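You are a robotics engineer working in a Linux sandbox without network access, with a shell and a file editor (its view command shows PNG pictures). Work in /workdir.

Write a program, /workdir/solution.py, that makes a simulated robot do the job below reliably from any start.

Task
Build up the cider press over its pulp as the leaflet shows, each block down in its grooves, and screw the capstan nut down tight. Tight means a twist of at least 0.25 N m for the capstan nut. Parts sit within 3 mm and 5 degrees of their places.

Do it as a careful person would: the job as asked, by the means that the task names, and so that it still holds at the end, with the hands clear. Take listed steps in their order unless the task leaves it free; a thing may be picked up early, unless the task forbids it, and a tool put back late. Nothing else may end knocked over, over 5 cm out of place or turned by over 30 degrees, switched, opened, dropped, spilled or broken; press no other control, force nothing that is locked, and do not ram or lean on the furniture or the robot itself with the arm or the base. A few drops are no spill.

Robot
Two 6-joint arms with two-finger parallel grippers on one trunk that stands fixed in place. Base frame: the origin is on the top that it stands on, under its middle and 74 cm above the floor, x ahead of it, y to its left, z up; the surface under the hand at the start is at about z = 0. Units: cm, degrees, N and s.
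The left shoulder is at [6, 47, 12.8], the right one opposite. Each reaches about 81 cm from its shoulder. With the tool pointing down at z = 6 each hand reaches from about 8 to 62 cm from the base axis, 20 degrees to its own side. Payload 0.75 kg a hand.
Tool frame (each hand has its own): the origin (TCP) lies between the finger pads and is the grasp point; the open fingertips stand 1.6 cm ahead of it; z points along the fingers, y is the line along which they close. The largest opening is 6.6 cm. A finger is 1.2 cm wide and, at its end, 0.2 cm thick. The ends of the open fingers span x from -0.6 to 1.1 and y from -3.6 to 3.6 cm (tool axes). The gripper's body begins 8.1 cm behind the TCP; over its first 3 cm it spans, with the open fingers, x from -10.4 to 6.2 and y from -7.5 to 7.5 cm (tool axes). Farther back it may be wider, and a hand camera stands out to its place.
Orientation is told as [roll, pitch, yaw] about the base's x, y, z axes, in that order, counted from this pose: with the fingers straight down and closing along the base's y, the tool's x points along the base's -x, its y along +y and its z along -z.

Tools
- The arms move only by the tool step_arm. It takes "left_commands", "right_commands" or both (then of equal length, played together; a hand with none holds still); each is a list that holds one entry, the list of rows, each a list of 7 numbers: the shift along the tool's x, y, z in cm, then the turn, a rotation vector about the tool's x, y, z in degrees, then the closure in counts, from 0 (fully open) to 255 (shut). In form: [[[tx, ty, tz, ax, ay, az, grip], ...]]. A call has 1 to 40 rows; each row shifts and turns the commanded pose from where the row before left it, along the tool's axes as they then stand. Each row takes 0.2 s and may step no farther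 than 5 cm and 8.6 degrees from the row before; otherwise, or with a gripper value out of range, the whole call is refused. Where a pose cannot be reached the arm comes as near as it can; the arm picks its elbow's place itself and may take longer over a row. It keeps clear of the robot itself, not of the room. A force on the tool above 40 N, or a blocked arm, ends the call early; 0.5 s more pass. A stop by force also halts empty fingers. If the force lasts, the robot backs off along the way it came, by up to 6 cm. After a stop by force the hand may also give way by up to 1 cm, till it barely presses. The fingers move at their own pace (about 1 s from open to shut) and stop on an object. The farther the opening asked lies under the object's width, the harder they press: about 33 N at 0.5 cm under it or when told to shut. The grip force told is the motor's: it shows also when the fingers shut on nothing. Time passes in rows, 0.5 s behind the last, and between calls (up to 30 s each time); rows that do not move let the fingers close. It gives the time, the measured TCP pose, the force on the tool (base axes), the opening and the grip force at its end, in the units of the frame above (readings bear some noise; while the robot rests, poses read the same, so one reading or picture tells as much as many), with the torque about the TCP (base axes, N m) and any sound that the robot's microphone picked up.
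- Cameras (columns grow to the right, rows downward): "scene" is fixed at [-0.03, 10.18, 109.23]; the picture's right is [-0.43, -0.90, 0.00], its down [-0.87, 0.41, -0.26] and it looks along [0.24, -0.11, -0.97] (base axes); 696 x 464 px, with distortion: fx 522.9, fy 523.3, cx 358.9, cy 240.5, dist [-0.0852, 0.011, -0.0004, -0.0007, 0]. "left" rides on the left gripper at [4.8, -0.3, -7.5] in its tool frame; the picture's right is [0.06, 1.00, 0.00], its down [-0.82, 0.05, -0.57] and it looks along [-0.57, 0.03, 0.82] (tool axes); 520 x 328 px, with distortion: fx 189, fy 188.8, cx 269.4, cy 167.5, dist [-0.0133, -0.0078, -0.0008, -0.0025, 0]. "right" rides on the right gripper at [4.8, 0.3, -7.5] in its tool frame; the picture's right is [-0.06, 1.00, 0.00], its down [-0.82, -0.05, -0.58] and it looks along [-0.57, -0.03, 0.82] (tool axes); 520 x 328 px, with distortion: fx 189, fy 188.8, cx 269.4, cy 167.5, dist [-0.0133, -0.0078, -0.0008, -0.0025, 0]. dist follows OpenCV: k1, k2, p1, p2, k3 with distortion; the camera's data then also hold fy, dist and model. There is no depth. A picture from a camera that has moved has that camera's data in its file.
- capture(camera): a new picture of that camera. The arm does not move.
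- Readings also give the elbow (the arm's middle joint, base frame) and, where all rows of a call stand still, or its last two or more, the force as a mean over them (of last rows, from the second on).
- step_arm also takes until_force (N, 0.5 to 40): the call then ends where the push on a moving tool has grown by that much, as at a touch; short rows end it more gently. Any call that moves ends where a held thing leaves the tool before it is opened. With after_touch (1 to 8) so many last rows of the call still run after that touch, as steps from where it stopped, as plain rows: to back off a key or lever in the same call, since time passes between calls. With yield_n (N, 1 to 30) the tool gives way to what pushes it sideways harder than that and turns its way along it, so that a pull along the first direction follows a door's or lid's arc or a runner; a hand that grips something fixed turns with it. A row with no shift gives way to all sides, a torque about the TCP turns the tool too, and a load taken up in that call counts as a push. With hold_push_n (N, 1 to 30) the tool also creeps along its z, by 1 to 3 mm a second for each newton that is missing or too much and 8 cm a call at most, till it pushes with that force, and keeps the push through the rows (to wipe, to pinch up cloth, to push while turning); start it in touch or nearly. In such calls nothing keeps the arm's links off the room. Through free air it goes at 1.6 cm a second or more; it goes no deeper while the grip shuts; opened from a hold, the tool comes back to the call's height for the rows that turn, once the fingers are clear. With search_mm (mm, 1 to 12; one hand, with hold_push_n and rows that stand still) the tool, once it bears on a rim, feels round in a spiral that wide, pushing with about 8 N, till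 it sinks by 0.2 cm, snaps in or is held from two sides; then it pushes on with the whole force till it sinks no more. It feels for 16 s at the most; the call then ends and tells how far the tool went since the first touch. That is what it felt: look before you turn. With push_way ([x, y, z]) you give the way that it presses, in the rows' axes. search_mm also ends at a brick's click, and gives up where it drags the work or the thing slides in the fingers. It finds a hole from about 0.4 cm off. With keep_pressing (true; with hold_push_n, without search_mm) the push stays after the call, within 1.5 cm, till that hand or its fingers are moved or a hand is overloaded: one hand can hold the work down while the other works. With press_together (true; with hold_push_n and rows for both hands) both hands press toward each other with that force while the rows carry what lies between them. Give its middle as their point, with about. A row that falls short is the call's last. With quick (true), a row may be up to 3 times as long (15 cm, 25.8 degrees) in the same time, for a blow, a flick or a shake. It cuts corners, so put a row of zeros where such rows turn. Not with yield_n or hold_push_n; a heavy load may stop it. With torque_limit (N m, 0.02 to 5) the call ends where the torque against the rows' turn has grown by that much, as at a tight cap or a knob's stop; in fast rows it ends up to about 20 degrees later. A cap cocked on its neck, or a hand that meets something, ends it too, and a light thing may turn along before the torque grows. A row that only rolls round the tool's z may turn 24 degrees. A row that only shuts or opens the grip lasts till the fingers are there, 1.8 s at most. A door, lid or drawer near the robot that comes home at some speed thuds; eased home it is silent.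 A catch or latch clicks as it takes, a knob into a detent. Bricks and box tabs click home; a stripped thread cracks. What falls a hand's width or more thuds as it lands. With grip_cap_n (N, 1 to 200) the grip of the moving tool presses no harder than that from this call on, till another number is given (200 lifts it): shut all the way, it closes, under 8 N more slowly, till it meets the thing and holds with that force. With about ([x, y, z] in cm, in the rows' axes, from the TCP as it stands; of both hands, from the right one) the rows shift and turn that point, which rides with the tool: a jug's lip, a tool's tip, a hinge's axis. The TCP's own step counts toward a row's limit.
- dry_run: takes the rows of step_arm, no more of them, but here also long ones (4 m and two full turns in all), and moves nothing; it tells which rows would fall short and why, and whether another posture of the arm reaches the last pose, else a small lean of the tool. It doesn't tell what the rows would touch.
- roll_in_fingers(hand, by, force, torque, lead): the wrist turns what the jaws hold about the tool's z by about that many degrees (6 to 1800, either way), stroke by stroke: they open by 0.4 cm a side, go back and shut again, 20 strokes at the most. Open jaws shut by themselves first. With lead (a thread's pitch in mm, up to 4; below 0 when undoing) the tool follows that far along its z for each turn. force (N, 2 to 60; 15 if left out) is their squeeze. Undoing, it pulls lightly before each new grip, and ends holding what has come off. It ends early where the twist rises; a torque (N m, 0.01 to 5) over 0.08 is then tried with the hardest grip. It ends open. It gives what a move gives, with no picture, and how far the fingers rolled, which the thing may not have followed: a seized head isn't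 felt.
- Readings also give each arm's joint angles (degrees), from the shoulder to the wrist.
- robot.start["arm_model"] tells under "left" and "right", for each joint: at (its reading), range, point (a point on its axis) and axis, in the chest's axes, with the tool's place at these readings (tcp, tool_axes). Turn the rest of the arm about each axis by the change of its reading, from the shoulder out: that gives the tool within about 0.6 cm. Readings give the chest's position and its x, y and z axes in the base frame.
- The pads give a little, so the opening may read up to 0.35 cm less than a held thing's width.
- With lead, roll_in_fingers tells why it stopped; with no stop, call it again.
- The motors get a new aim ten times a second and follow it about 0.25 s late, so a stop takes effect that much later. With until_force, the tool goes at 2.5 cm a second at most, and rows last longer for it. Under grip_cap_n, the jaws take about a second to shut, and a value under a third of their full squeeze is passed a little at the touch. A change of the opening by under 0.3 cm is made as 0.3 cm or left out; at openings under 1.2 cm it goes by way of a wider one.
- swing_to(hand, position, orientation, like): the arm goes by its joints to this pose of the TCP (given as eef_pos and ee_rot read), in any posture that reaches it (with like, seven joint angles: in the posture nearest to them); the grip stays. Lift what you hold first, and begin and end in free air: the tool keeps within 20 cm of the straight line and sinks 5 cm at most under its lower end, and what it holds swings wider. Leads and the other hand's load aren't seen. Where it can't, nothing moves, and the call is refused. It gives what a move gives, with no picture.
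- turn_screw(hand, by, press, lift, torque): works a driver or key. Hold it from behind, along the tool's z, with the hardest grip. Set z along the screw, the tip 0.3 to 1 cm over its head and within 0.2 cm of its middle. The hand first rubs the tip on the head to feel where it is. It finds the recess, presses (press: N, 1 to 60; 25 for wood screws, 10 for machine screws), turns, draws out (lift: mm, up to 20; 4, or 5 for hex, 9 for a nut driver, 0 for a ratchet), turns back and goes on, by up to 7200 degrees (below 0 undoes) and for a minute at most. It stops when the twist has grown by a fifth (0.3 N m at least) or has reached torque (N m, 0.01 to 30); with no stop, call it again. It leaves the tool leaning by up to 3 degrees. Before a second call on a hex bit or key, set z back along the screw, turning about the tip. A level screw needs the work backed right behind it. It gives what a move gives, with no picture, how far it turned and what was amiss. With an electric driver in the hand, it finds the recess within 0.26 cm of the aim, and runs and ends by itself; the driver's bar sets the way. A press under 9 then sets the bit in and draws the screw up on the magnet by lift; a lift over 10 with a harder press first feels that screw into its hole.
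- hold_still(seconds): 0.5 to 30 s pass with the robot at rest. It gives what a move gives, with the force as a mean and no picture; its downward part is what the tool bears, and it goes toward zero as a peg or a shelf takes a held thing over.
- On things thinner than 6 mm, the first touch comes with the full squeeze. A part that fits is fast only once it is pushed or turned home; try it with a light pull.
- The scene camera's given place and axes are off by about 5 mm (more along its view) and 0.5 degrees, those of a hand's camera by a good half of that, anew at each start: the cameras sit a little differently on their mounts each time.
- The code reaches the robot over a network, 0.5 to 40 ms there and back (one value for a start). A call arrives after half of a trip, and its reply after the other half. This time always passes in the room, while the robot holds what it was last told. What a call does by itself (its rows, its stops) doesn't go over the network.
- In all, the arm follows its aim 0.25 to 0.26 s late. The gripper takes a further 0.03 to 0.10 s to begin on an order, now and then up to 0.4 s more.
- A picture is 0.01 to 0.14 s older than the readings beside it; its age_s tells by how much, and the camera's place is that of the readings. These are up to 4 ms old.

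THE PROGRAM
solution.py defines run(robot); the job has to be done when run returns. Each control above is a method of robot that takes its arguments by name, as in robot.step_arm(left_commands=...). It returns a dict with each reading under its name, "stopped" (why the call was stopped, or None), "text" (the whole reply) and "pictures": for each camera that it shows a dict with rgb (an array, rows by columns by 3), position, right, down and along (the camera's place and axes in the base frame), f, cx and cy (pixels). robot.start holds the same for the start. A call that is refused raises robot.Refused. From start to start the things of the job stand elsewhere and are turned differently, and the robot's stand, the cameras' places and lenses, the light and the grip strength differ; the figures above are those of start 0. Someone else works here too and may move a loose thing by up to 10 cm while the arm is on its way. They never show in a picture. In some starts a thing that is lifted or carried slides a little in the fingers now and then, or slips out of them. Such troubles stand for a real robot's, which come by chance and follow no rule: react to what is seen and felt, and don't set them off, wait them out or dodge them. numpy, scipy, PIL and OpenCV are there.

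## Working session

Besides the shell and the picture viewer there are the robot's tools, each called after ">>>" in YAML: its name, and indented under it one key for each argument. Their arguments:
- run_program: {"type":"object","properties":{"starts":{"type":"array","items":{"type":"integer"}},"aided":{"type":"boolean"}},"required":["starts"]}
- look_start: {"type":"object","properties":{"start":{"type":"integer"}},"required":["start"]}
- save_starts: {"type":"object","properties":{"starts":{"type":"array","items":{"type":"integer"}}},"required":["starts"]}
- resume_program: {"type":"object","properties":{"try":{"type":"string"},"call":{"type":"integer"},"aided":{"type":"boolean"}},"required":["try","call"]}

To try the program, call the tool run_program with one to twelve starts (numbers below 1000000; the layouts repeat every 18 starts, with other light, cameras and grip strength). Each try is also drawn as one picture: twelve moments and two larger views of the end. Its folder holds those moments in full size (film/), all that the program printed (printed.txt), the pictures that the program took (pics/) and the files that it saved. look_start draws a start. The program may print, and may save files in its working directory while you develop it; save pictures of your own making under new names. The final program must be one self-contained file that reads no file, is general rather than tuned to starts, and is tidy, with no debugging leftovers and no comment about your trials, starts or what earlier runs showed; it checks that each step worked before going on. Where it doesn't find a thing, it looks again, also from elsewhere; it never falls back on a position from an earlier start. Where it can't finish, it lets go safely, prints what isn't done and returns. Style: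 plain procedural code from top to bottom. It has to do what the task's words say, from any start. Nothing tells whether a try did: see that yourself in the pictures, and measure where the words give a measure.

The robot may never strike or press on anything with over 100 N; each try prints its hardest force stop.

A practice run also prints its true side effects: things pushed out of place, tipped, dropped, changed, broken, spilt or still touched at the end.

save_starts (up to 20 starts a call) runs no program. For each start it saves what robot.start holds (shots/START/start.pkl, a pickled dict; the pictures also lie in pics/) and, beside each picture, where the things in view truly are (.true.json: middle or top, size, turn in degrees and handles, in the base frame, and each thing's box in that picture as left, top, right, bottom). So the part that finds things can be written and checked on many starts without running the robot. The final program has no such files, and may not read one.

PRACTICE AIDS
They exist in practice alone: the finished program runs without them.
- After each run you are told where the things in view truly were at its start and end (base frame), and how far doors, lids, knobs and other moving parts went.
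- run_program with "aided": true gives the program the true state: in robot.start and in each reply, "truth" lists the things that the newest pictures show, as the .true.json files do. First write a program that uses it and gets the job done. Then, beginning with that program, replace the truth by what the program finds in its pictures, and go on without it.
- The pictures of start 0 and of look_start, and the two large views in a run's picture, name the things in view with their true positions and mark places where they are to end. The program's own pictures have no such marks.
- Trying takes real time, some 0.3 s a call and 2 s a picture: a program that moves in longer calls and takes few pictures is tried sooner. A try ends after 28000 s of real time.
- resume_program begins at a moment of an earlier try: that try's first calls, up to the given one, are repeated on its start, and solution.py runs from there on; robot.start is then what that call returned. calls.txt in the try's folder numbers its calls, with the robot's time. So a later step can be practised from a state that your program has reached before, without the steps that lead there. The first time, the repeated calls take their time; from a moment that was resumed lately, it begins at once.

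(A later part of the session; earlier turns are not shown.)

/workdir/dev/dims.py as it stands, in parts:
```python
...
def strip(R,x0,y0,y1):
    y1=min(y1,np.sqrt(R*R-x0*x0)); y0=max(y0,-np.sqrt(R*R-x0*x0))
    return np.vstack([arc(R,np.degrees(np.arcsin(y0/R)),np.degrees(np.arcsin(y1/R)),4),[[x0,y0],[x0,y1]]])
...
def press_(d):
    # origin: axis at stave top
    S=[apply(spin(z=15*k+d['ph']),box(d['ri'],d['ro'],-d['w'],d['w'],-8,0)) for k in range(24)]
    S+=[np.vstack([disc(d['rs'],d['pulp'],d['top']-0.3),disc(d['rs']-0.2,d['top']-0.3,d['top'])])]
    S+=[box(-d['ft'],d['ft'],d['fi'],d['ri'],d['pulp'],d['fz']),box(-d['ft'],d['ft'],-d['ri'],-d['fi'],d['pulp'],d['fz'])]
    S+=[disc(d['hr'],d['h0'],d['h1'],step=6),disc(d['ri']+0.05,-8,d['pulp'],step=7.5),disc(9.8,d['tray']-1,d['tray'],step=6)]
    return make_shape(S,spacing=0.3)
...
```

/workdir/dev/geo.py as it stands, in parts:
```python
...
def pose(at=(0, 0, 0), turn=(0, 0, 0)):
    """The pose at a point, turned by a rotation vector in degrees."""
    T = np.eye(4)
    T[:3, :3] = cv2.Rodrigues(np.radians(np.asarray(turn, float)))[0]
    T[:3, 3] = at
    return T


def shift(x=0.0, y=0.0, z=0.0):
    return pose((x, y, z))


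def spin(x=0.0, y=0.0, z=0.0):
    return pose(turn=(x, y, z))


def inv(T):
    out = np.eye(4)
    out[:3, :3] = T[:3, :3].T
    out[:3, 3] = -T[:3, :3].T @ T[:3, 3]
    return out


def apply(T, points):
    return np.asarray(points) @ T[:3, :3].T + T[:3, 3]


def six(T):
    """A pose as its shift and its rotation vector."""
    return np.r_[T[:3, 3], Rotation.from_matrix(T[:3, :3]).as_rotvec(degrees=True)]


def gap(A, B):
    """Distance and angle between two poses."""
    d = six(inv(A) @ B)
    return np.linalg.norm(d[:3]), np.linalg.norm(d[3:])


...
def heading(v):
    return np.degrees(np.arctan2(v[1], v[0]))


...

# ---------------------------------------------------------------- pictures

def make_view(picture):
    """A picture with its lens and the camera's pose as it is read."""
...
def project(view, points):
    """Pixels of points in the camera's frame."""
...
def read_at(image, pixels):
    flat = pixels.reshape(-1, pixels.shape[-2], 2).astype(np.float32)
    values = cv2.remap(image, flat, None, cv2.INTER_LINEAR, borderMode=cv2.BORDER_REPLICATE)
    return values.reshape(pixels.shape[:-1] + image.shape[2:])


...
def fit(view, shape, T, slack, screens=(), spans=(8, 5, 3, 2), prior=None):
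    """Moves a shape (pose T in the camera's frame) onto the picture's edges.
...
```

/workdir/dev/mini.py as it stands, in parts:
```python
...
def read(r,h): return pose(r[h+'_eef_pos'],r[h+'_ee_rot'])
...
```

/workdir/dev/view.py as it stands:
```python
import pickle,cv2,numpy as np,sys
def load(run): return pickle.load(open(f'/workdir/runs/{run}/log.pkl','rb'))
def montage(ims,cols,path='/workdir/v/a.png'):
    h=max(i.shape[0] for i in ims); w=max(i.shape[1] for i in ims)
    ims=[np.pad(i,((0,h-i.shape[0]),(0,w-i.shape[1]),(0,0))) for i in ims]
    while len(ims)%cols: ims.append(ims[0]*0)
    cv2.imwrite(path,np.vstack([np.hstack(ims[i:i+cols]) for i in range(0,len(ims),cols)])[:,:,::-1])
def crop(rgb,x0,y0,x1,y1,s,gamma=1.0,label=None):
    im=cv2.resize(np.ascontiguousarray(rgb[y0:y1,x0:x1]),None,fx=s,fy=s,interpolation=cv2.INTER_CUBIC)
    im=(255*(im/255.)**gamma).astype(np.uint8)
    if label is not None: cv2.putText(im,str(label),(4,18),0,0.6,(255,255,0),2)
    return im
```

```bash
cd /workdir; python3 -c "
import sys; sys.path.insert(0,'dev')
from view import *
L=load('006_start21'); print([(i,l['tag']) for i,l in enumerate(L)])
montage([crop(l['pic']['rgb'],0,0,520,328,1.5,0.55,(i,l['state']['left_opening'])) for i,l in enumerate(L) if l['tag']=='finger'],2)
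montage([crop(l['pic']['rgb'],140,60,400,328,1.5,0.5,i) for i,l in enumerate(L) if l['tag']=='other'],4,'v/b.png')
"
```

```text
[(0, 'start'), (1, 'start'), (2, 'scene'), (3, 'half plate'), (4, 'half plate'), (5, 'thrust bar'), (6, 'press'), (7, 'long block'), (8, 'long block'), (9, 'dark block'), (10, 'dark block'), (11, 'brass collar'), (12, 'capstan nut'), (13, 'press'), (14, 'finger'), (15, 'finger'), (16, 'finger'), (17, 'finger'), (18, 'other'), (19, 'other'), (20, 'other'), (21, 'other'), (22, 'other'), (23, 'other'), (24, 'other'), (25, 'other')]
```

View /workdir/v/a.png

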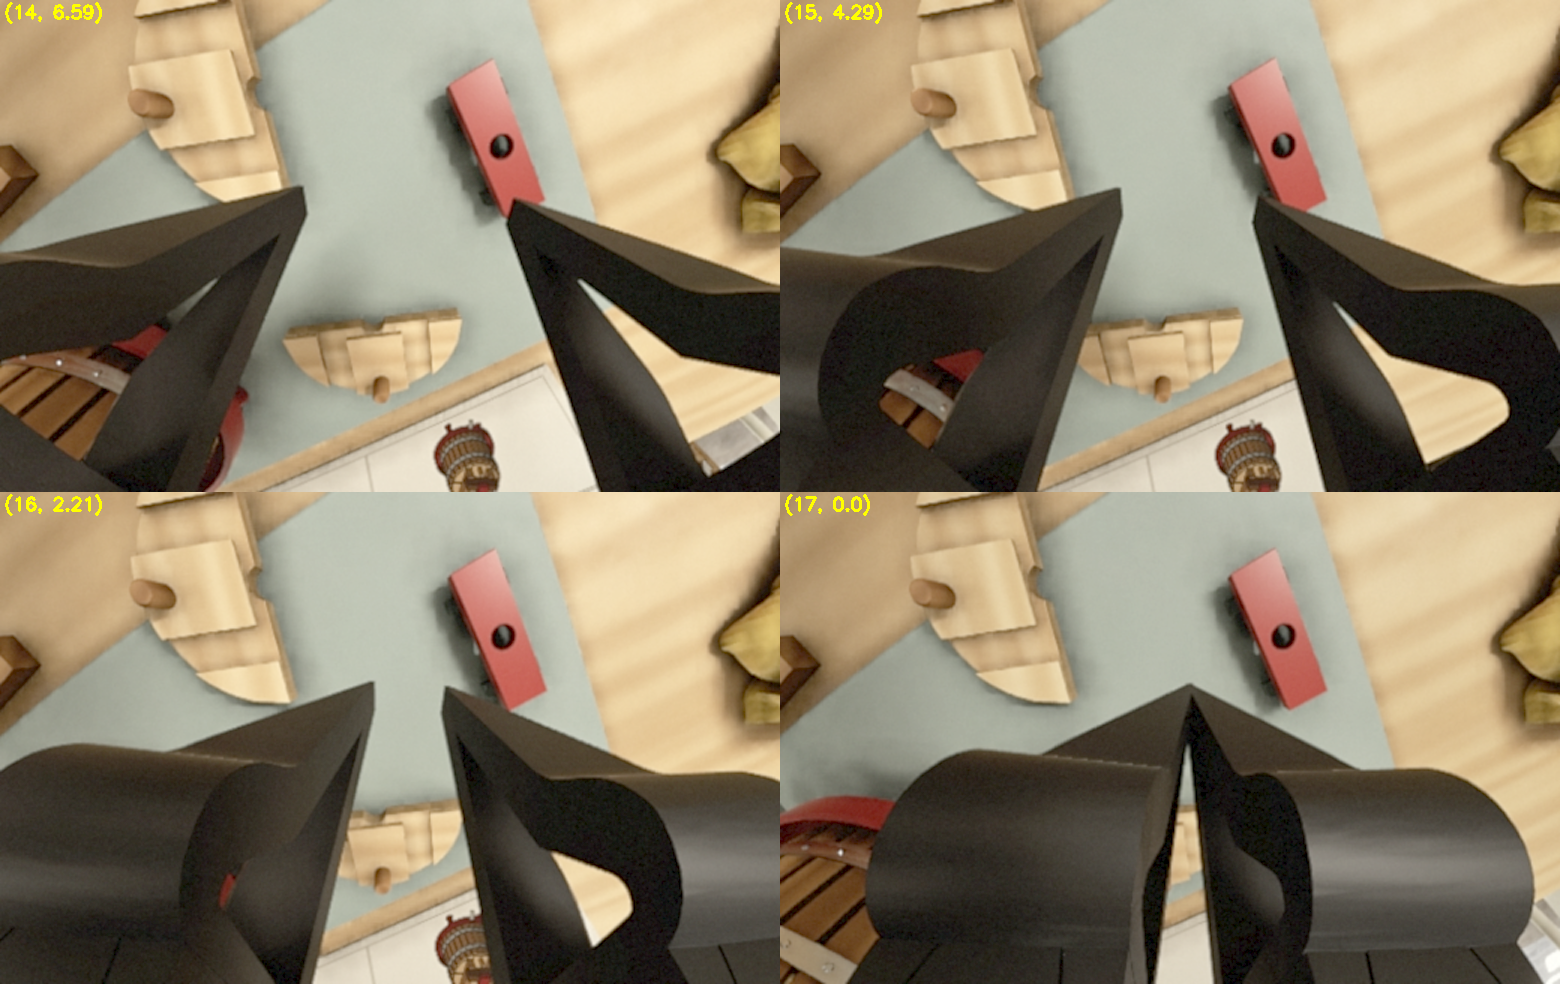

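View /workdir/v/b.png

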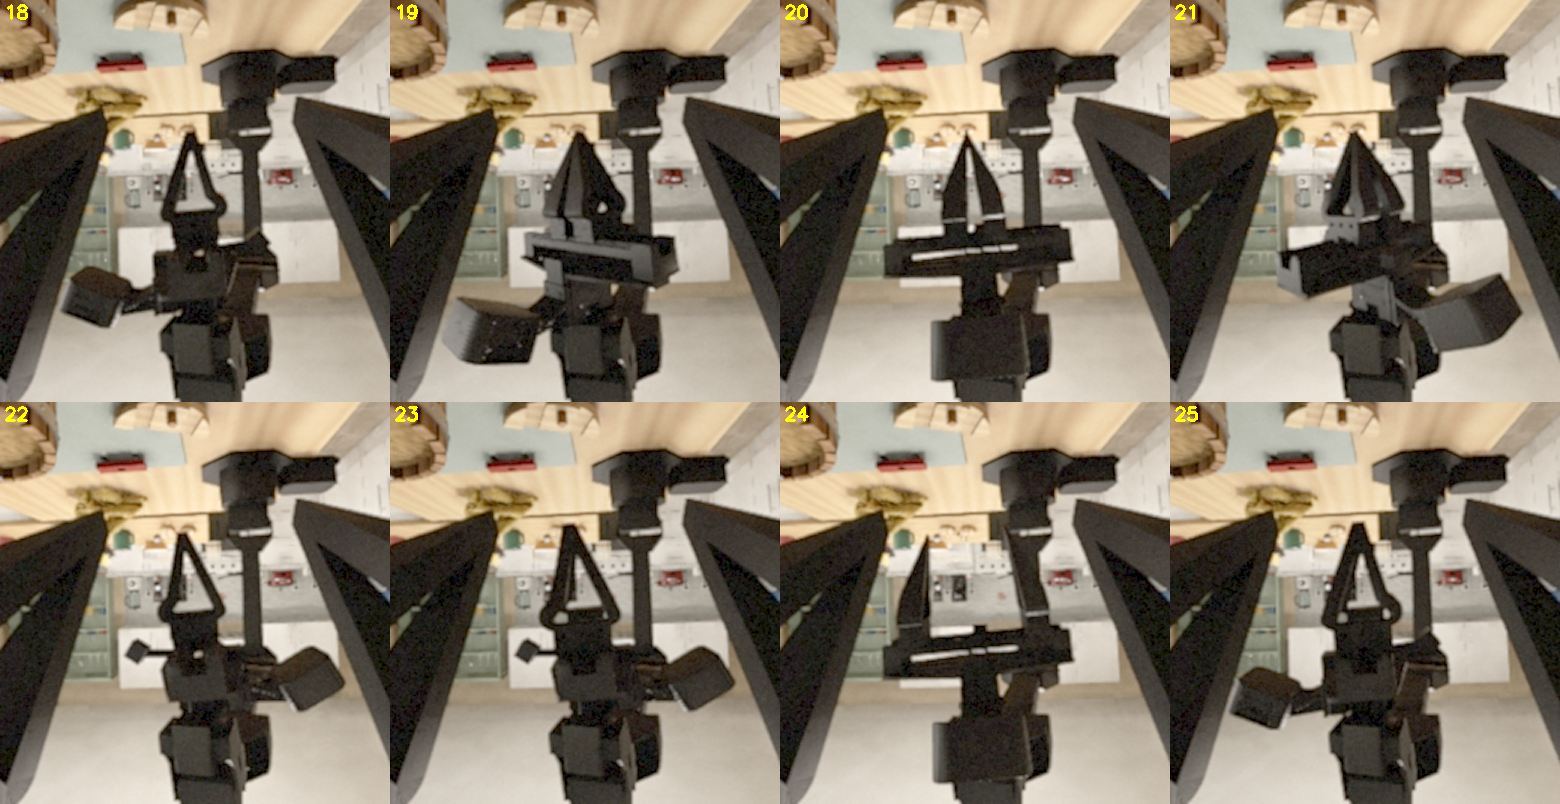

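```bash
cd /workdir/dev; cat > t4.py <<'EOF'
from dims import *; from view import *
import mini
L=load('006_start21')
def rect(i,axis,off=0):
    l=L[i]; v=make_view(l['pic']); T=inv(v['read'])@mini.read(l['state'],'left')
    s=24; a=np.arange(-13,9,1/s) if axis==0 else np.arange(-9,9,1/s); z=np.arange(3,-20,-1/s)
    A,Z=np.meshgrid(a,z); P=np.zeros(A.shape+(3,)); P[...,axis]=A; P[...,2]=Z; P[...,1-axis]=off
    im=read_at(v['rgb'],project(v,apply(T,P))); im=(255*(im/255)**0.5).astype(np.uint8)
    for k in range(-12,9,2): x=int((k-a[0])*s); cv2.line(im,(x,0),(x,999),(0,200,0) if k else (255,0,0),1); cv2.putText(im,str(k),(x,12),0,.4,(0,0,255))
    for k in range(-18,3,2): y=int((3-k)*s); cv2.line(im,(0,y),(999,y),(0,200,0) if k else (255,0,0),1); cv2.putText(im,str(k),(0,y),0,.4,(0,0,255))
    return im
montage([rect(22,0),rect(20,1),rect(24,1)],3)
# stereo of finger tip corners from own camera
pts={'Ltip+':[(14,302,186),(15,1119-780,188),(16,374,682-492)],'Ltip-':[(14,306,213),(15,1122-780,214),(16,375,708-492)],
 'Rtip+':[(14,513,199),(15,1260-780,197),(16,446,686-492)],'Rtip-':[(14,507,226),(15,1254-780,222),(16,443,712-492)]}
from scipy.optimize import least_squares
for k,obs in pts.items():
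    sg=-1 if k[0]=='L' else 1
    def f(p):
        r=[]
        for i,u,w in obs:
            l=L[i]; v=make_view(l['pic']); T=inv(v['read'])@mini.read(l['state'],'left')
            r+=list(project(v,apply(T,p+[0,sg*l['state']['left_opening']/2,0]))-(np.array([u,w])+.5)/1.5+.5)
        return r
    r=least_squares(f,[0,0,1.]); print(k,r.x.round(2),r.fun.round(1))
for i in (0,1,14):
    l=L[i]; v=make_view(l['pic']); print(six(inv(mini.read(l['state'],l['hand']))@v['read']).round(2)); print((inv(mini.read(l['state'],l['hand']))@v['read']).round(3))
import pickle
for s in range(0,18,3):
    d=pickle.load(open(f'../shots/{s}/start.pkl','rb'))
    for h in ('left','right'):
        p=d['pictures'][h]; print(s,h,p['f'],p['cx'],p['cy'],p['rgb'].shape,six(inv(mini.read(d,h))@make_view(p)['read']).round(2))
EOF
python3 t4.py
```

```text
Ltip+ [1.29 0.19 0.68] [-0.2  0.   0.5 -0.  -0.3 -0. ]
Ltip- [0.45 0.24 0.56] [-0.1 -0.3  0.2  0.2 -0.1  0.1]
Rtip+ [1.15 0.3  0.96] [ 0.4 -0.2 -0.8 -0.3  0.4  0.5]
Rtip- [0.25 0.3  0.85] [ 0.1 -1.  -0.2  0.4  0.   0.6]
[  4.77  -0.17  -7.56 -28.09 -26.45  83.63]
[[ 0.06  -0.817 -0.574  4.775]
 [ 0.998  0.049  0.034 -0.169]
 [-0.    -0.575  0.818 -7.562]
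 [ 0.     0.     0.     1.   ]]
[  4.75   0.27  -7.51 -26.87 -28.53  90.26]
[[-0.061 -0.817 -0.574  4.751]
 [ 0.998 -0.05  -0.035  0.272]
 [-0.    -0.575  0.818 -7.512]
 [ 0.     0.     0.     1.   ]]
[  4.8   -0.18  -7.52 -28.1  -26.48  83.67]
[[ 0.059 -0.816 -0.574  4.803]
 [ 0.998  0.048  0.034 -0.179]
 [-0.    -0.575  0.818 -7.523]
 [ 0.     0.     0.     1.   ]]
0 left 189.0 269.4 167.5 (328, 520, 3) [  4.68  -0.21  -7.55 -28.14 -26.42  83.62]
0 right 189.0 269.4 167.5 (328, 520, 3) [  4.75   0.24  -7.49 -26.94 -28.48  90.25]
3 left 189.0 269.4 167.5 (328, 520, 3) [  4.84  -0.29  -7.53 -28.   -26.47  83.56]
3 right 189.0 269.4 167.5 (328, 520, 3) [  4.77   0.3   -7.47 -26.83 -28.58  90.21]
6 left 189.0 269.4 167.5 (328, 520, 3) [  4.9   -0.34  -7.59 -28.19 -26.41  83.61]
6 right 189.0 269.4 167.5 (328, 520, 3) [  4.76   0.32  -7.48 -27.02 -28.45  90.18]
9 left 189.0 269.4 167.5 (328, 520, 3) [  4.87  -0.28  -7.55 -28.06 -26.31  83.62]
9 right 189.0 269.4 167.5 (328, 520, 3) [  4.74   0.31  -7.5  -26.83 -28.44  90.11]
12 left 189.0 269.4 167.5 (328, 520, 3) [  4.75  -0.39  -7.56 -28.13 -26.47  83.58]
12 right 189.0 269.4 167.5 (328, 520, 3) [  4.79   0.29  -7.48 -26.96 -28.57  90.12]
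15 left 189.0 269.4 167.5 (328, 520, 3) [  4.64  -0.35  -7.55 -28.15 -26.32  83.59]
15 right 189.0 269.4 167.5 (328, 520, 3) [  4.78   0.29  -7.48 -26.91 -28.4   90.14]
```

View /workdir/v/a.png

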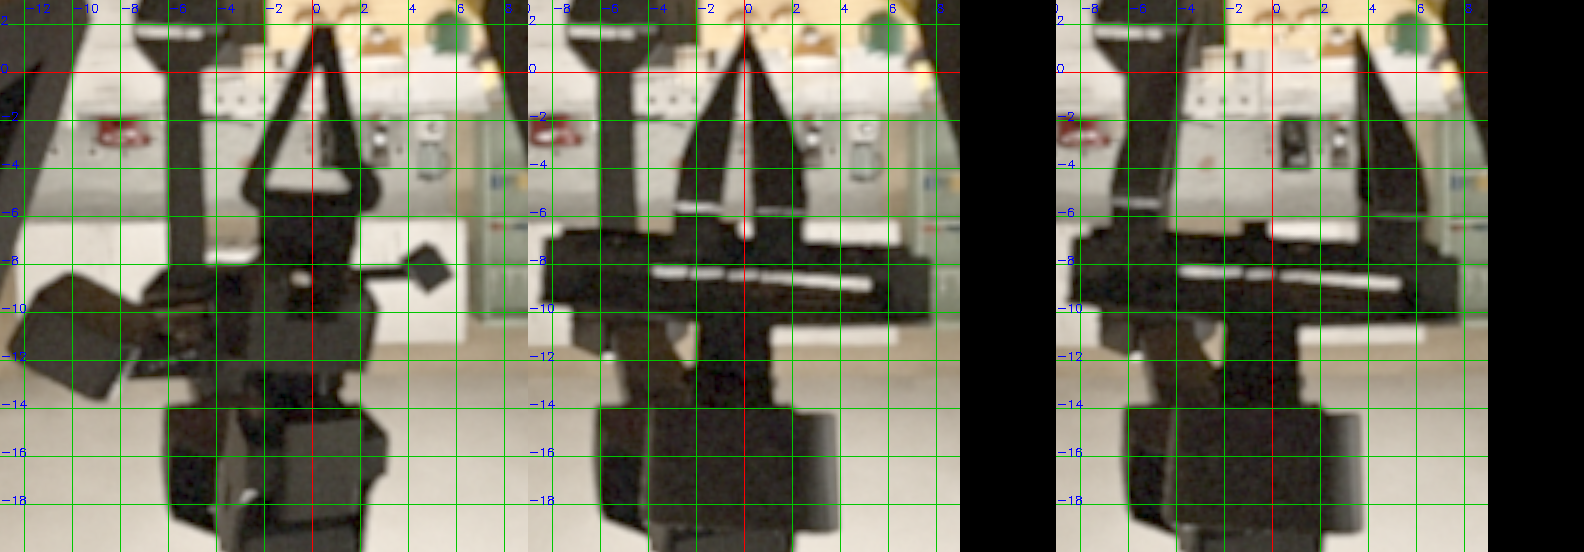

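```bash
cd /workdir/dev; cat > t5.py <<'EOF'
from dims import *; from view import *
import mini
from scipy.optimize import least_squares
ims=[]
for h in ('left','right'):
    st=np.array([pickle.load(open(f'../shots/{s}/start.pkl','rb'))['pictures'][h]['rgb'].max(2) for s in range(18)]).astype(float)
    m=(st<45).mean(0); ims.append(cv2.resize(cv2.applyColorMap((m*255).astype(np.uint8),cv2.COLORMAP_VIRIDIS)[90:,:,::-1],None,fx=2.5,fy=2.5,interpolation=cv2.INTER_NEAREST))
montage(ims,1)
EOF
python3 t5.py
```

```text
(no output)
```

View /workdir/v/a.png

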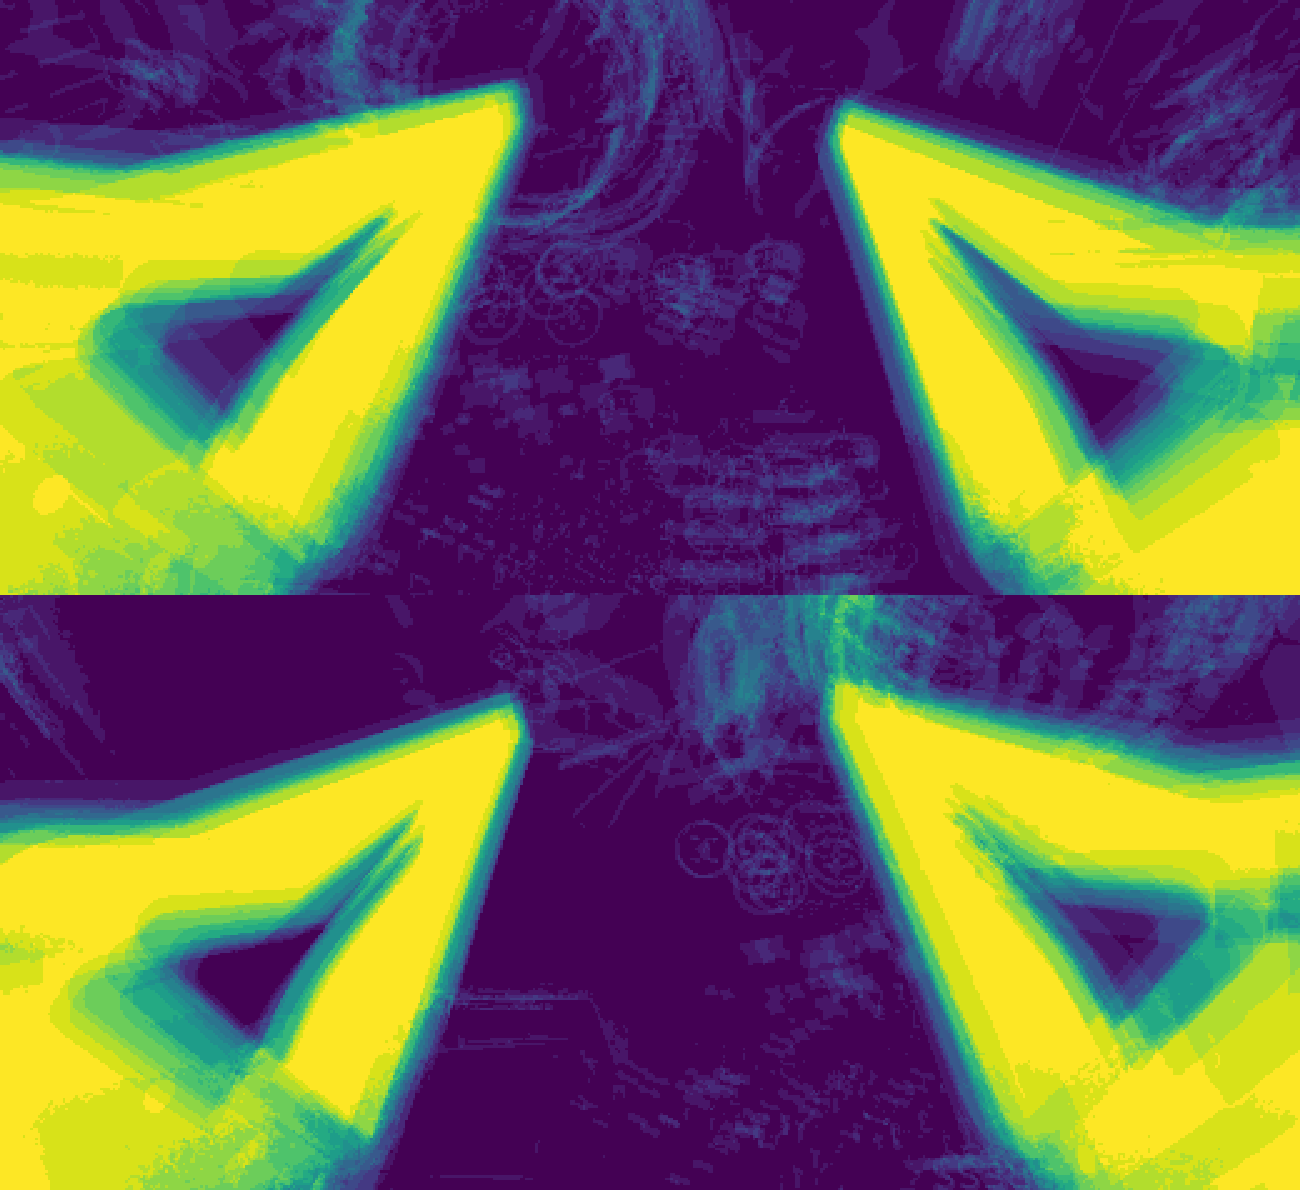

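```bash
cd /workdir/dev
cat > kin.py <<'EOF'
from geo import *

# ---------------------------------------------------------------- the arms' kinematics

HANDS = ('left', 'right')
TOOL_DOWN = np.diag([-1.0, 1.0, -1.0, 1.0])


def read_tool(reply, hand):
    T = np.eye(4)
    T[:3, :3] = Rotation.from_euler('xyz', reply[hand + '_ee_rot'], degrees=True).as_matrix()
    T = T @ TOOL_DOWN
    T[:3, 3] = reply[hand + '_eef_pos']
    return T


def read_links(start, hand):
    """The shoulder's place and the lengths of upper arm, forearm and hand."""
    model = start['arm_model'][hand]
    shoulder, elbow, wrist = (np.array(model['point'][i]) for i in (1, 3, 5))
    chest = np.array(start['chest position']) + shoulder @ np.array(start['chest axes'])
    return {'shoulder': chest, 'upper': np.linalg.norm(elbow - shoulder), 'fore': np.linalg.norm(wrist - elbow),
            'hand': np.linalg.norm(model['tcp'] - wrist)}


def forearm_frame(arm, q):
    """At the wrist, with z along the forearm and y along the elbow's axis."""
    turned = pose(arm['shoulder'], (0, 0, q[0]))
    return turned @ spin(y=q[1]) @ shift(z=arm['upper']) @ spin(y=q[2]) @ shift(z=arm['fore'])


def tool_at(arm, q):
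    return forearm_frame(arm, q) @ spin(z=q[3]) @ spin(y=q[4]) @ spin(z=q[5]) @ shift(z=arm['hand'])


def joints_for(arm, T):
    """Waist, shoulder, elbow, forearm roll, wrist bend and tool roll for a tool pose, the elbow up."""
    d = T[:3, 3] - arm['hand'] * T[:3, 2] - arm['shoulder']
    a, b, span = arm['upper'], arm['fore'], np.linalg.norm(d)
    bend = np.arccos(np.clip((span ** 2 - a * a - b * b) / (2 * a * b), -1, 1))
    rise = np.arctan2(np.hypot(d[0], d[1]), d[2]) - np.arctan2(b * np.sin(bend), a + b * np.cos(bend))
    q = np.r_[heading(d), np.degrees([rise, bend]), 0, 0, 0]
    R = forearm_frame(arm, q)[:3, :3].T @ T[:3, :3]
    q[3:] = np.degrees([np.arctan2(R[1, 2], R[0, 2]), np.arccos(np.clip(R[2, 2], -1, 1)), np.arctan2(R[2, 1], -R[2, 0])])
    return q


def rows_between(poses, grip):
    steps = [six(inv(A) @ B) for A, B in zip(poses, poses[1:])]
    return [[*map(float, step), int(grip)] for step in steps]


def straight(A, B, pace=3.0, turn=7.0):
    """Poses from A (left out) to B along a straight line."""
    d = six(inv(A) @ B)
    count = int(max(1, np.ceil(np.linalg.norm(d[:3]) / pace), np.ceil(np.linalg.norm(d[3:]) / turn)))
    return [A @ pose(d[:3] * k / count, d[3:] * k / count) for k in range(1, count + 1)]
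EOF
cat > build.py <<'EOF'
import sys,re
out=[]
for f in sys.argv[1:]:
    s=open(f'/workdir/dev/{f}.py').read()
    s=re.sub(r'^from (geo|kin|parts|see|plan|act|job) import \*\n','',s,flags=re.M)
    out.append(s.strip('\n')+'\n')
open('/workdir/solution.py','w').write('\n\n'.join(out))
EOF
cat > x1.py <<'EOF'
import pickle
def run(robot):
    S={'r':robot.start}; log=[]; h='right'; arm=read_links(robot.start,h); C={k:read_tool(robot.start,k) for k in HANDS}
    def go(h,T,pace=3):
        S['r']=robot.step_arm(**{h+'_commands':[rows_between([C[h]]+straight(C[h],T,pace),0)]}); C[h]=T
        log.append(dict(hand=h,cmd=T,state={k:v for k,v in S['r'].items() if k!='pictures'}))
    def snap(): log[-1]['pic']=robot.capture(camera=h)['pictures'][h]
    go('left',pose([28,45,28])@TOOL_DOWN)
    base=pose([33,-6,22],[0,0,60])@spin(y=-22)@TOOL_DOWN
    go(h,shift(-4,-7,5)@base); go(h,base); snap()
    q=joints_for(arm,base)
    for j,st in ((0,.1),(1,.15),(2,.2),(3,.4),(4,.4),(5,.4)):
        for k,s in enumerate([1]*6+[-1]*9+[1]*3):
            q[j]+=s*st; go(h,tool_at(arm,q))
            if k in (5,14): snap()
    rng=np.random.default_rng(0)
    for k in range(14):
        go(h,pose(rng.normal(0,.35,3))@base@spin(*rng.normal(0,1,3))); snap()
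    pickle.dump(dict(log=log,arm=arm),open('log.pkl','wb'))
EOF
python3 - <<'EOF'
from kin import *
import pickle
d=pickle.load(open('../shots/0/start.pkl','rb'))
for h in HANDS:
    a=read_links(d,h); T=read_tool(d,h); q=joints_for(a,T); print(a,q.round(1),d[h+'_joint angles'],gap(T,tool_at(a,q)))
print(joints_for(a,pose([33,-6,22],[0,0,60])@spin(y=-22)@TOOL_DOWN),joints_for(a,pose([29,-13,27],[0,0,60])@spin(y=-22)@TOOL_DOWN))
EOF
python3 build.py geo kin x1
```

```text
{'shoulder': array([ 6.0188, 46.9876, 12.8   ]), 'upper': np.float64(30.58757917848354), 'fore': np.float64(29.99605474058214), 'hand': np.float64(19.972453529799488)} [-61.3  37.7  28.4   0.  114.8 -60.9] [61.2, 26.5, 0.0, 39.6, 0.0, 114.8, 60.9] (np.float64(5.687116766346677e-15), np.float64(1.0154339609635626e-14))
{'shoulder': array([  5.9812, -47.0124,  12.8   ]), 'upper': np.float64(30.588406300426964), 'fore': np.float64(30.000413330485962), 'hand': np.float64(19.9721355893655)} [ 4.940e+01  1.160e+01  6.590e+01 -1.000e-01  1.034e+02  4.920e+01] [49.3, 0.3, 0.0, 77.2, 0.0, 103.4, 49.1] (np.float64(7.944109290391274e-15), np.float64(6.475945361717425e-15))
[56.0169855  22.38914584 68.68950703  1.62009735 66.97767604 -4.32756762] [55.00126407  6.95371566 78.54507752  1.96039479 72.58651721 -5.22328269]
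```

>>> run_program:
  starts: [19,22,31]

```text
start 19: the program ran to its end; ended at 99 s after 152 calls; force stops 0; side effects: none; picture: runs/007_start19/film.png
truly, at the start (base frame, cm): half plate middle [22.3, 19.5, 2.9], turned -117.0 degrees; half plate middle [39.2, 22.0, 2.9], turned -90.0 degrees; long block middle [26.5, -15.5, 2.4], turned 0.0 degrees; long block middle [45.6, -24.8, 2.4], turned 109.0 degrees; dark block middle [25.9, -30.3, 2.4], turned 89.0 degrees; dark block middle [40.0, -15.5, 2.4], turned 0.0 degrees; thrust bar middle [31.0, 35.0, 2.7], turned 0.0 degrees; brass collar middle [38.0, -30.5, 2.4], turned -90.0 degrees; capstan nut middle [20.2, -33.1, 2.3], turned -94.0 degrees; basket press middle [32.8, 0.5, 11.9], turned -90.0 degrees; cider press board middle [34.0, 0.5, 1.3], turned -90.0 degrees; cider press leaflet middle [62.9, 10.4, 13.3], turned -91.0 degrees
truly, at the end (base frame, cm): half plate middle [22.3, 19.5, 2.9], turned -117.0 degrees; half plate middle [39.2, 22.0, 2.9], turned -90.0 degrees; long block middle [26.5, -15.5, 2.4], turned 0.0 degrees; long block middle [45.6, -24.8, 2.4], turned 109.0 degrees; dark block middle [25.9, -30.3, 2.4], turned 89.0 degrees; dark block middle [40.0, -15.5, 2.4], turned 0.0 degrees; thrust bar middle [31.0, 35.0, 2.7], turned 0.0 degrees; brass collar middle [38.0, -30.5, 2.4], turned -90.0 degrees; capstan nut middle [20.2, -33.1, 2.3], turned -94.0 degrees; basket press middle [32.8, 0.5, 11.9], turned -90.0 degrees; cider press board middle [34.0, 0.5, 1.3], turned -90.0 degrees; yellow t-shirt middle [42.8, 60.9, 3.3], its own corners (two of the hem, then the upper outer ends) [[41.3, 56.5, 0.1], [40.9, 62.0, 0.1], [40.9, 70.8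, 0.1], [48.0, 56.4, 0.1]], the middle of its top edge [43.0, 63.9, 5.7], 19% lying open; cider press leaflet middle [62.9, 10.4, 13.3], turned -91.0 degrees

start 22: the program ran to its end; ended at 97 s after 152 calls; force stops 0; side effects: none; picture: runs/007_start22/film.png
truly, at the start (base frame, cm): half plate middle [18.9, 22.5, 2.9], turned 8.0 degrees; half plate middle [39.2, 22.0, 2.9], turned -90.0 degrees; long block middle [25.2, -20.9, 2.4], turned 148.0 degrees; long block middle [43.0, -28.0, 2.4], turned -84.0 degrees; dark block middle [25.3, -27.2, 2.4], turned -6.0 degrees; dark block middle [43.4, -13.4, 2.4], turned -24.0 degrees; thrust bar middle [31.0, 35.0, 2.7], turned 0.0 degrees; brass collar middle [38.0, -30.5, 2.4], turned -90.0 degrees; capstan nut middle [26.4, -36.9, 2.3], turned -156.0 degrees; basket press middle [32.8, 0.5, 11.9], turned -90.0 degrees; cider press board middle [34.0, 0.5, 1.3], turned -90.0 degrees; cider press leaflet middle [63.2, -2.0, 13.3], turned -97.0 degrees
truly, at the end (base frame, cm): half plate middle [18.9, 22.5, 2.9], turned 8.0 degrees; half plate middle [39.2, 22.0, 2.9], turned -90.0 degrees; long block middle [25.2, -20.9, 2.4], turned 148.0 degrees; long block middle [43.0, -28.0, 2.4], turned -84.0 degrees; dark block middle [25.3, -27.2, 2.4], turned -6.0 degrees; dark block middle [43.4, -13.4, 2.4], turned -24.0 degrees; thrust bar middle [31.0, 35.0, 2.7], turned 0.0 degrees; brass collar middle [38.0, -30.5, 2.4], turned -90.0 degrees; capstan nut middle [26.4, -36.9, 2.3], turned -156.0 degrees; basket press middle [32.8, 0.5, 11.9], turned -90.0 degrees; cider press board middle [34.0, 0.5, 1.3], turned -90.0 degrees; cider press leaflet middle [63.2, -2.0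, 13.3], turned -97.0 degrees; yellow t-shirt middle [42.8, 60.9, 3.3], its own corners (two of the hem, then the upper outer ends) [[41.3, 56.5, 0.1], [40.9, 62.0, 0.1], [40.9, 70.8, 0.1], [48.0, 56.4, 0.1]], the middle of its top edge [43.0, 63.9, 5.7], 19% lying open

start 31: the program ran to its end; ended at 96 s after 152 calls; force stops 0; side effects: none; picture: runs/007_start31/film.png
truly, at the start (base frame, cm): half plate middle [20.4, 24.0, 2.9], turned -164.0 degrees; half plate middle [39.7, 20.5, 2.9], turned -135.0 degrees; long block middle [26.8, -13.6, 2.4], turned 0.0 degrees; long block middle [43.8, -28.7, 2.4], turned -105.0 degrees; dark block middle [26.5, -22.0, 2.4], turned 0.0 degrees; dark block middle [40.0, -15.5, 2.4], turned 0.0 degrees; thrust bar middle [31.0, 35.0, 2.7], turned 0.0 degrees; brass collar middle [38.0, -30.5, 2.4], turned -90.0 degrees; capstan nut middle [19.6, -29.7, 2.3], turned -6.0 degrees; basket press middle [32.8, 0.5, 11.9], turned -90.0 degrees; cider press board middle [34.0, 0.5, 1.3], turned -90.0 degrees; cider press leaflet middle [64.2, -2.5, 13.3], turned -88.0 degrees
truly, at the end (base frame, cm): half plate middle [20.4, 24.0, 2.9], turned -164.0 degrees; half plate middle [39.7, 20.5, 2.9], turned -135.0 degrees; long block middle [26.8, -13.6, 2.4], turned 0.0 degrees; long block middle [43.8, -28.7, 2.4], turned -105.0 degrees; dark block middle [26.5, -22.0, 2.4], turned 0.0 degrees; dark block middle [40.0, -15.5, 2.4], turned 0.0 degrees; thrust bar middle [31.0, 35.0, 2.7], turned 0.0 degrees; brass collar middle [38.0, -30.5, 2.4], turned -90.0 degrees; capstan nut middle [19.6, -29.7, 2.3], turned -6.0 degrees; basket press middle [32.8, 0.5, 11.9], turned -90.0 degrees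; cider press board middle [34.0, 0.5, 1.3], turned -90.0 degrees; yellow t-shirt middle [42.8, 60.9, 3.3], its own corners (two of the hem, then the upper outer ends) [[41.3, 56.5, 0.1], [40.9, 62.0, 0.1], [40.9, 70.8, 0.1], [48.0, 56.4, 0.1]], the middle of its top edge [43.0, 63.9, 5.7], 19% lying open; cider press leaflet middle [64.2, -2.5, 13.3], turned -88.0 degrees
```

```bash
cd /workdir/dev; cat > t6.py <<'EOF'
import os; os.environ['OPENBLAS_NUM_THREADS']='1'
from dims import *; from view import *; from kin import *
import matplotlib
EOF
cat > t6.py <<'EOF'
import os; os.environ['OPENBLAS_NUM_THREADS']='1'
from dims import *; from view import *; from kin import *
np.set_printoptions(linewidth=200,suppress=True,precision=2)
sh=press_({'ri': 7.28, 'ro': 8.02, 'w': 0.84, 'ph': 0, 'rs': 0.68, 'pulp': -1.18, 'top': 7.88, 'ft': 0.15, 'fi': 5.87, 'fz': 0, 'hr': 8.22, 'h0': -2.42, 'h1': -1.2, 'tray': -9.9})
W=pose([34,.5,14.8])
for run in ('007_start19','007_start22','007_start31'):
    d=load(run); L=d['log'][3:]; arm=d['arm']; print(run)
    lag=np.array([joints_for(arm,l['cmd'])-joints_for(arm,read_tool(l['state'],'right')) for l in L])
    for j in range(6): print(' j',j,lag[18*j:18*j+18,j])
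    if run=='007_start19': print(lag[108:])
    E=[]
    for l in L:
        if 'pic' not in l: continue
        v=make_view(l['pic']); T0=inv(v['read'])@W
        r=max((fit(v,sh,T0@spin(z=a),[1,1,1,4,4,4],spans=(14,9,6,4,3,2,2)) for a in ((0,) if E else (-3,0,3))),key=lambda r:r[1])
        tool=read_tool(l['state'],'right'); true=W@inv(r[0])@inv(v['read'])@tool
        E.append(np.r_[true[:3,3]-tool[:3,3],six(true@inv(tool))[3:],r[1],six(inv(tool)@v['read'])[:3]])
    E=np.array(E); print('mean',E.mean(0)); print('std',E.std(0))
    if run=='007_start19': print(E[:12])
EOF
python3 t6.py
```

```text
007_start19
 j 0 [-0.02  0.03  0.07  0.13  0.04  0.07 -0.03 -0.13 -0.19 -0.03 -0.11 -0.24 -0.18 -0.26 -0.19 -0.06  0.03 -0.01]
 j 1 [ 0.01  0.18  0.27  0.38  0.21  0.35  0.21  0.03 -0.14 -0.23 -0.37 -0.53 -0.7  -0.85 -0.97 -0.77 -0.64 -0.48]
 j 2 [ 0.23  0.51  0.17  0.32  0.2   0.29  0.08 -0.17 -0.34 -0.11 -0.35 -0.44 -0.22 -0.07  0.09  0.19  0.3   0.45]
 j 3 [ 0.42  0.48  0.53  0.55  0.5   0.54  0.21  0.05 -0.01  0.18  0.25 -0.08 -0.01 -0.06 -0.18  0.31  0.23  0.24]
 j 4 [ 0.08  0.11 -0.03  0.15  0.02  0.15 -0.11 -0.44 -0.39 -0.67 -0.33 -0.14 -0.43 -0.42 -0.67  0.03  0.24 -0.05]
 j 5 [ 0.39  0.18  0.22  0.62  0.15  0.12 -0.28 -0.26 -0.24 -0.32 -0.28 -0.26 -0.34 -0.16 -0.01  0.04  0.12  0.05]
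[[-0.12 -0.67  0.26  0.36 -0.4   0.03]
 [-0.18  0.36 -0.46  0.54 -0.17 -0.43]
 [ 0.17 -1.27  0.45  0.06 -0.13  0.02]
 [ 0.18  0.16 -0.53 -0.08  0.1   0.18]
 [-0.2   0.04  0.03  0.39  0.11 -0.31]
 [ 0.19 -0.53 -0.04 -0.22  0.47  0.35]
 [ 0.16 -1.06  0.22 -0.06 -0.12  0.3 ]
 [-0.18  0.44 -0.8   0.47  0.26 -0.33]
 [-0.27 -0.08  0.27  0.57 -0.34 -0.56]
 [ 0.27 -1.37  0.69 -0.36 -0.52  0.49]
 [-0.01 -0.68 -0.44  0.1   0.05  0.19]
 [-0.03  0.17 -0.41  0.43 -0.06 -0.15]
 [ 0.11 -1.35  0.63 -0.3  -0.56  0.33]
 [ 0.06  0.02 -0.29 -0.12 -0.12  0.13]]
mean [-0.37 -0.52  0.19  0.83  0.58 -1.39  0.57  4.75  0.26 -7.49]
std [0.02 0.02 0.02 0.06 0.07 0.06 0.01 0.02 0.01 0.01]
[[-0.36 -0.5   0.19  0.78  0.62 -1.34  0.57  4.79  0.25 -7.51]
 [-0.39 -0.51  0.17  0.85  0.6  -1.22  0.57  4.75  0.23 -7.5 ]
 [-0.37 -0.54  0.21  0.82  0.58 -1.39  0.56  4.76  0.25 -7.46]
 [-0.37 -0.53  0.18  0.86  0.57 -1.39  0.57  4.74  0.25 -7.49]
 [-0.37 -0.51  0.2   0.91  0.49 -1.42  0.56  4.75  0.24 -7.5 ]
 [-0.39 -0.53  0.2   0.81  0.54 -1.43  0.58  4.74  0.24 -7.51]
 [-0.38 -0.53  0.22  0.81  0.67 -1.38  0.57  4.75  0.24 -7.47]
 [-0.38 -0.55  0.18  0.9   0.56 -1.44  0.57  4.75  0.27 -7.49]
 [-0.38 -0.52  0.21  0.77  0.5  -1.45  0.56  4.73  0.27 -7.49]
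 [-0.37 -0.52  0.2   0.82  0.58 -1.41  0.58  4.77  0.26 -7.5 ]
 [-0.37 -0.52  0.19  0.88  0.59 -1.39  0.57  4.74  0.26 -7.48]
 [-0.36 -0.52  0.18  0.89  0.59 -1.37  0.57  4.76  0.24 -7.48]]
007_start22
 j 0 [ 0.17  0.15  0.23  0.21  0.22  0.07 -0.03 -0.14 -0.22 -0.26 -0.29 -0.18 -0.19 -0.21 -0.28 -0.17 -0.07  0.03]
 j 1 [ 0.11  0.28  0.37  0.53  0.67  0.43  0.15 -0.01 -0.17 -0.31 -0.46 -0.57 -0.67 -0.84 -0.99 -0.86 -0.65 -0.54]
 j 2 [ 0.16  0.4   0.56  0.29  0.16  0.29  0.02 -0.09 -0.32 -0.34  0.16  0.13  0.01 -0.14 -0.19 -0.09  0.12  0.3 ]
 j 3 [ 0.42  0.37  0.32  0.12  0.52  0.45  0.07  0.07 -0.1  -0.08 -0.2   0.21 -0.2  -0.03 -0.08  0.32  0.26  0.2 ]
 j 4 [ 0.28 -0.33  0.09  0.4   0.05  0.29 -0.37 -0.04 -0.46 -0.34 -0.06 -0.27 -0.03 -0.45 -0.15 -0.08  0.21 -0.08]
 j 5 [-0.01  0.09  0.36  0.37  0.02  0.3  -0.1  -0.01  0.06 -0.14 -0.4  -0.49 -0.17 -0.58 -0.18  0.22  0.12  0.24]
mean [ 0.17 -0.38  0.15 -0.95 -1.24 -0.27  0.46  4.75  0.3  -7.48]
std [0.02 0.02 0.02 0.09 0.07 0.05 0.01 0.01 0.02 0.02]
007_start31
 j 0 [ 0.16  0.13  0.24  0.21  0.14  0.18  0.08 -0.01 -0.11 -0.23 -0.15 -0.23 -0.1  -0.15 -0.07  0.03  0.14  0.24]
 j 1 [ 0.51  0.48  0.57  0.69  0.75  0.45  0.34  0.16 -0.04 -0.2  -0.34 -0.49 -0.57 -0.75 -0.86 -0.68 -0.49 -0.38]
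 j 2 [ 0.08 -0.13  0.07  0.25  0.25  0.13 -0.06 -0.25 -0.46 -0.4  -0.36 -0.27 -0.38 -0.23 -0.36 -0.15  0.03  0.15]
 j 3 [ 0.02 -0.05  0.35  0.25  0.23  0.12 -0.35 -0.11 -0.38 -0.15 -0.56 -0.44 -0.14 -0.54 -0.31  0.21  0.03 -0.03]
 j 4 [ 0.34 -0.09  0.3   0.02  0.4  -0.09  0.06 -0.3  -0.46 -0.42 -0.64 -0.43 -0.1  -0.52 -0.35  0.18 -0.03 -0.13]
 j 5 [ 0.13  0.1   0.52  0.2   0.27  0.54  0.13 -0.27 -0.1  -0.1  -0.1  -0.22 -0.11  0.11  0.13  0.29  0.37  0.3 ]
mean [ 0.24 -0.1   0.62 -2.22  4.44 -3.86  0.36  4.74  0.29 -7.49]
std [0.1  0.17 0.11 0.71 0.9  0.64 0.07 0.02 0.02 0.01]
```

```bash
cd /workdir/dev; cat > t7.py <<'EOF'
import os; os.environ['OPENBLAS_NUM_THREADS']='1'
from dims import *; from view import *; from kin import *
np.set_printoptions(linewidth=200,suppress=True,precision=2)
def jac(arm,q):
    T=tool_at(arm,q); J=[]
    for j in range(6):
        p=q.copy(); p[j]+=0.01; B=tool_at(arm,p); J.append(np.r_[(B[:3,3]-T[:3,3])/100,np.radians(six(B@inv(T))[3:])]/np.radians(0.01))
    return np.array(J).T
for run in ('007_start19','007_start22','007_start31'):
    d=load(run); L=d['log'][3:]; arm=d['arm']; print(run)
    q=np.array([joints_for(arm,read_tool(l['state'],'right')) for l in L]); qc=np.array([joints_for(arm,l['cmd']) for l in L]); lag=qc-q
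    tau=np.array([jac(arm,a).T@np.r_[l['state']['right_contact_force'],l['state']['right_ft_torque']] for a,l in zip(q,L)])
    K=[]
    for j in range(6):
        p=np.polyfit(np.radians(lag[:,j]),tau[:,j],1); K.append(-p[0]); print(j,'k',-p[0].round(1),'tau0',p[1].round(2),'res',(tau[:,j]-np.polyval(p,np.radians(lag[:,j]))).std().round(3),'tau range',tau[:,j].min().round(2),tau[:,j].max().round(2))
    J=jac(arm,q[0]); C=J@np.diag(1/np.array(K))@J.T; w,V=np.linalg.eigh(C[:3,:3]); print('N/cm',1/w/100,V.T)
    if run.endswith('19'):
        for j in (0,1,2,4): print('q',j,(q[18*j:18*j+18,j]-q[18*j,j]),'\n  tau',tau[18*j:18*j+18,j])
        print((q[:18,1]-q[0,1]),(q[:18,2]-q[0,2]),(q[:18,4]-q[0,4]))
EOF
python3 t7.py
```

```text
007_start19
0 k 48.6 tau0 -0.03 res 0.271 tau range -0.74 0.94
1 k 25.3 tau0 0.08 res 0.88 tau range -1.74 2.55
2 k 400.0 tau0 0.61 res 1.542 tau range -4.43 4.46
3 k 9.8 tau0 0.02 res 0.112 tau range -0.28 0.24
4 k 121.1 tau0 -0.26 res 1.146 tau range -3.07 2.68
5 k 1.1 tau0 -0.01 res 0.034 tau range -0.11 0.07
N/cm [21.04  1.19  0.99] [[ 0.55  0.82  0.15]
 [ 0.83 -0.56  0.06]
 [-0.13 -0.1   0.99]]
q 0 [ 0.    0.05  0.11  0.15  0.34  0.41  0.41  0.41  0.37  0.11  0.09  0.12 -0.04 -0.06 -0.22 -0.26 -0.25 -0.11] 
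  tau [-0.31 -0.74  0.13 -0.26 -0.05 -0.35 -0.25  0.17 -0.4   0.25  0.1   0.39  0.16  0.43 -0.17 -0.16 -0.06 -0.19]
q 1 [ 0.   -0.02  0.04  0.08  0.39  0.41  0.4   0.42  0.44  0.39  0.38  0.39  0.41  0.41  0.38  0.33  0.34  0.34] 
  tau [-1.23 -0.66 -1.   -1.74 -0.72 -1.36  0.04  0.55  0.46 -0.42  0.92  1.74  0.98  1.49  2.55  2.17  0.2   0.33]
q 2 [ 0.   -0.07  0.46  0.51  0.83  0.94  0.96  1.01  0.97  0.55  0.59  0.48  0.05 -0.29 -0.66 -0.56 -0.46 -0.42] 
  tau [ 0.57 -2.97 -3.75 -2.01 -3.79 -3.46  0.96  2.24  3.73  3.66  1.26  3.28  2.78  3.87  1.14 -0.16 -2.46 -2.24]
q 4 [ 0.    0.37  0.91  1.13  1.65  1.93  1.79  1.72  1.27  1.15  0.41 -0.18 -0.29 -0.7  -0.85 -1.15 -0.96 -0.27] 
  tau [-0.14 -0.35  0.5  -0.03 -0.46 -0.88 -1.06  0.46 -0.24  1.49 -0.6  -1.52  1.12  0.31  1.88 -1.13 -1.47 -0.07]
[ 0.    0.03 -0.02  0.01  0.07  0.08  0.08  0.11  0.05  0.09  0.11  0.11  0.08  0.08  0.08  0.08  0.09  0.09] [ 0.   -0.    0.09  0.08 -0.09 -0.1  -0.12 -0.16 -0.05 -0.09 -0.14 -0.19 -0.09 -0.08 -0.1  -0.1  -0.11 -0.12] [ 0.   -0.03 -0.18 -0.29 -0.18 -0.18 -0.16 -0.15 -0.3  -0.3  -0.27 -0.43 -0.5  -0.5  -0.49 -0.49 -0.49 -0.49]
007_start22
0 k 40.2 tau0 -0.03 res 0.246 tau range -0.57 0.68
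1 k 16.5 tau0 0.17 res 0.872 tau range -1.64 2.2
2 k 209.7 tau0 0.31 res 2.045 tau range -4.37 4.54
3 k 15.6 tau0 0.05 res 0.109 tau range -0.37 0.31
4 k 113.3 tau0 -0.4 res 1.27 tau range -3.05 3.06
5 k 0.5 tau0 0.01 res 0.036 tau range -0.09 0.11
N/cm [15.61  1.23  0.64] [[ 0.55  0.82  0.15]
 [ 0.83 -0.55  0.01]
 [-0.09 -0.12  0.99]]
007_start31
0 k 35.5 tau0 0.06 res 0.261 tau range -0.74 0.63
1 k 0.4 tau0 0.42 res 0.783 tau range -1.14 2.6
2 k 334.7 tau0 -0.55 res 1.352 tau range -4.27 4.1
3 k 12.8 tau0 -0.02 res 0.104 tau range -0.33 0.34
4 k -57.1 tau0 0.29 res 1.275 tau range -2.8 2.58
5 k -1.8 tau0 -0.01 res 0.031 tau range -0.09 0.08
N/cm [-21.12   1.07   0.02] [[ 0.55  0.82  0.19]
 [-0.83  0.56 -0.  ]
 [-0.1  -0.15  0.98]]
```

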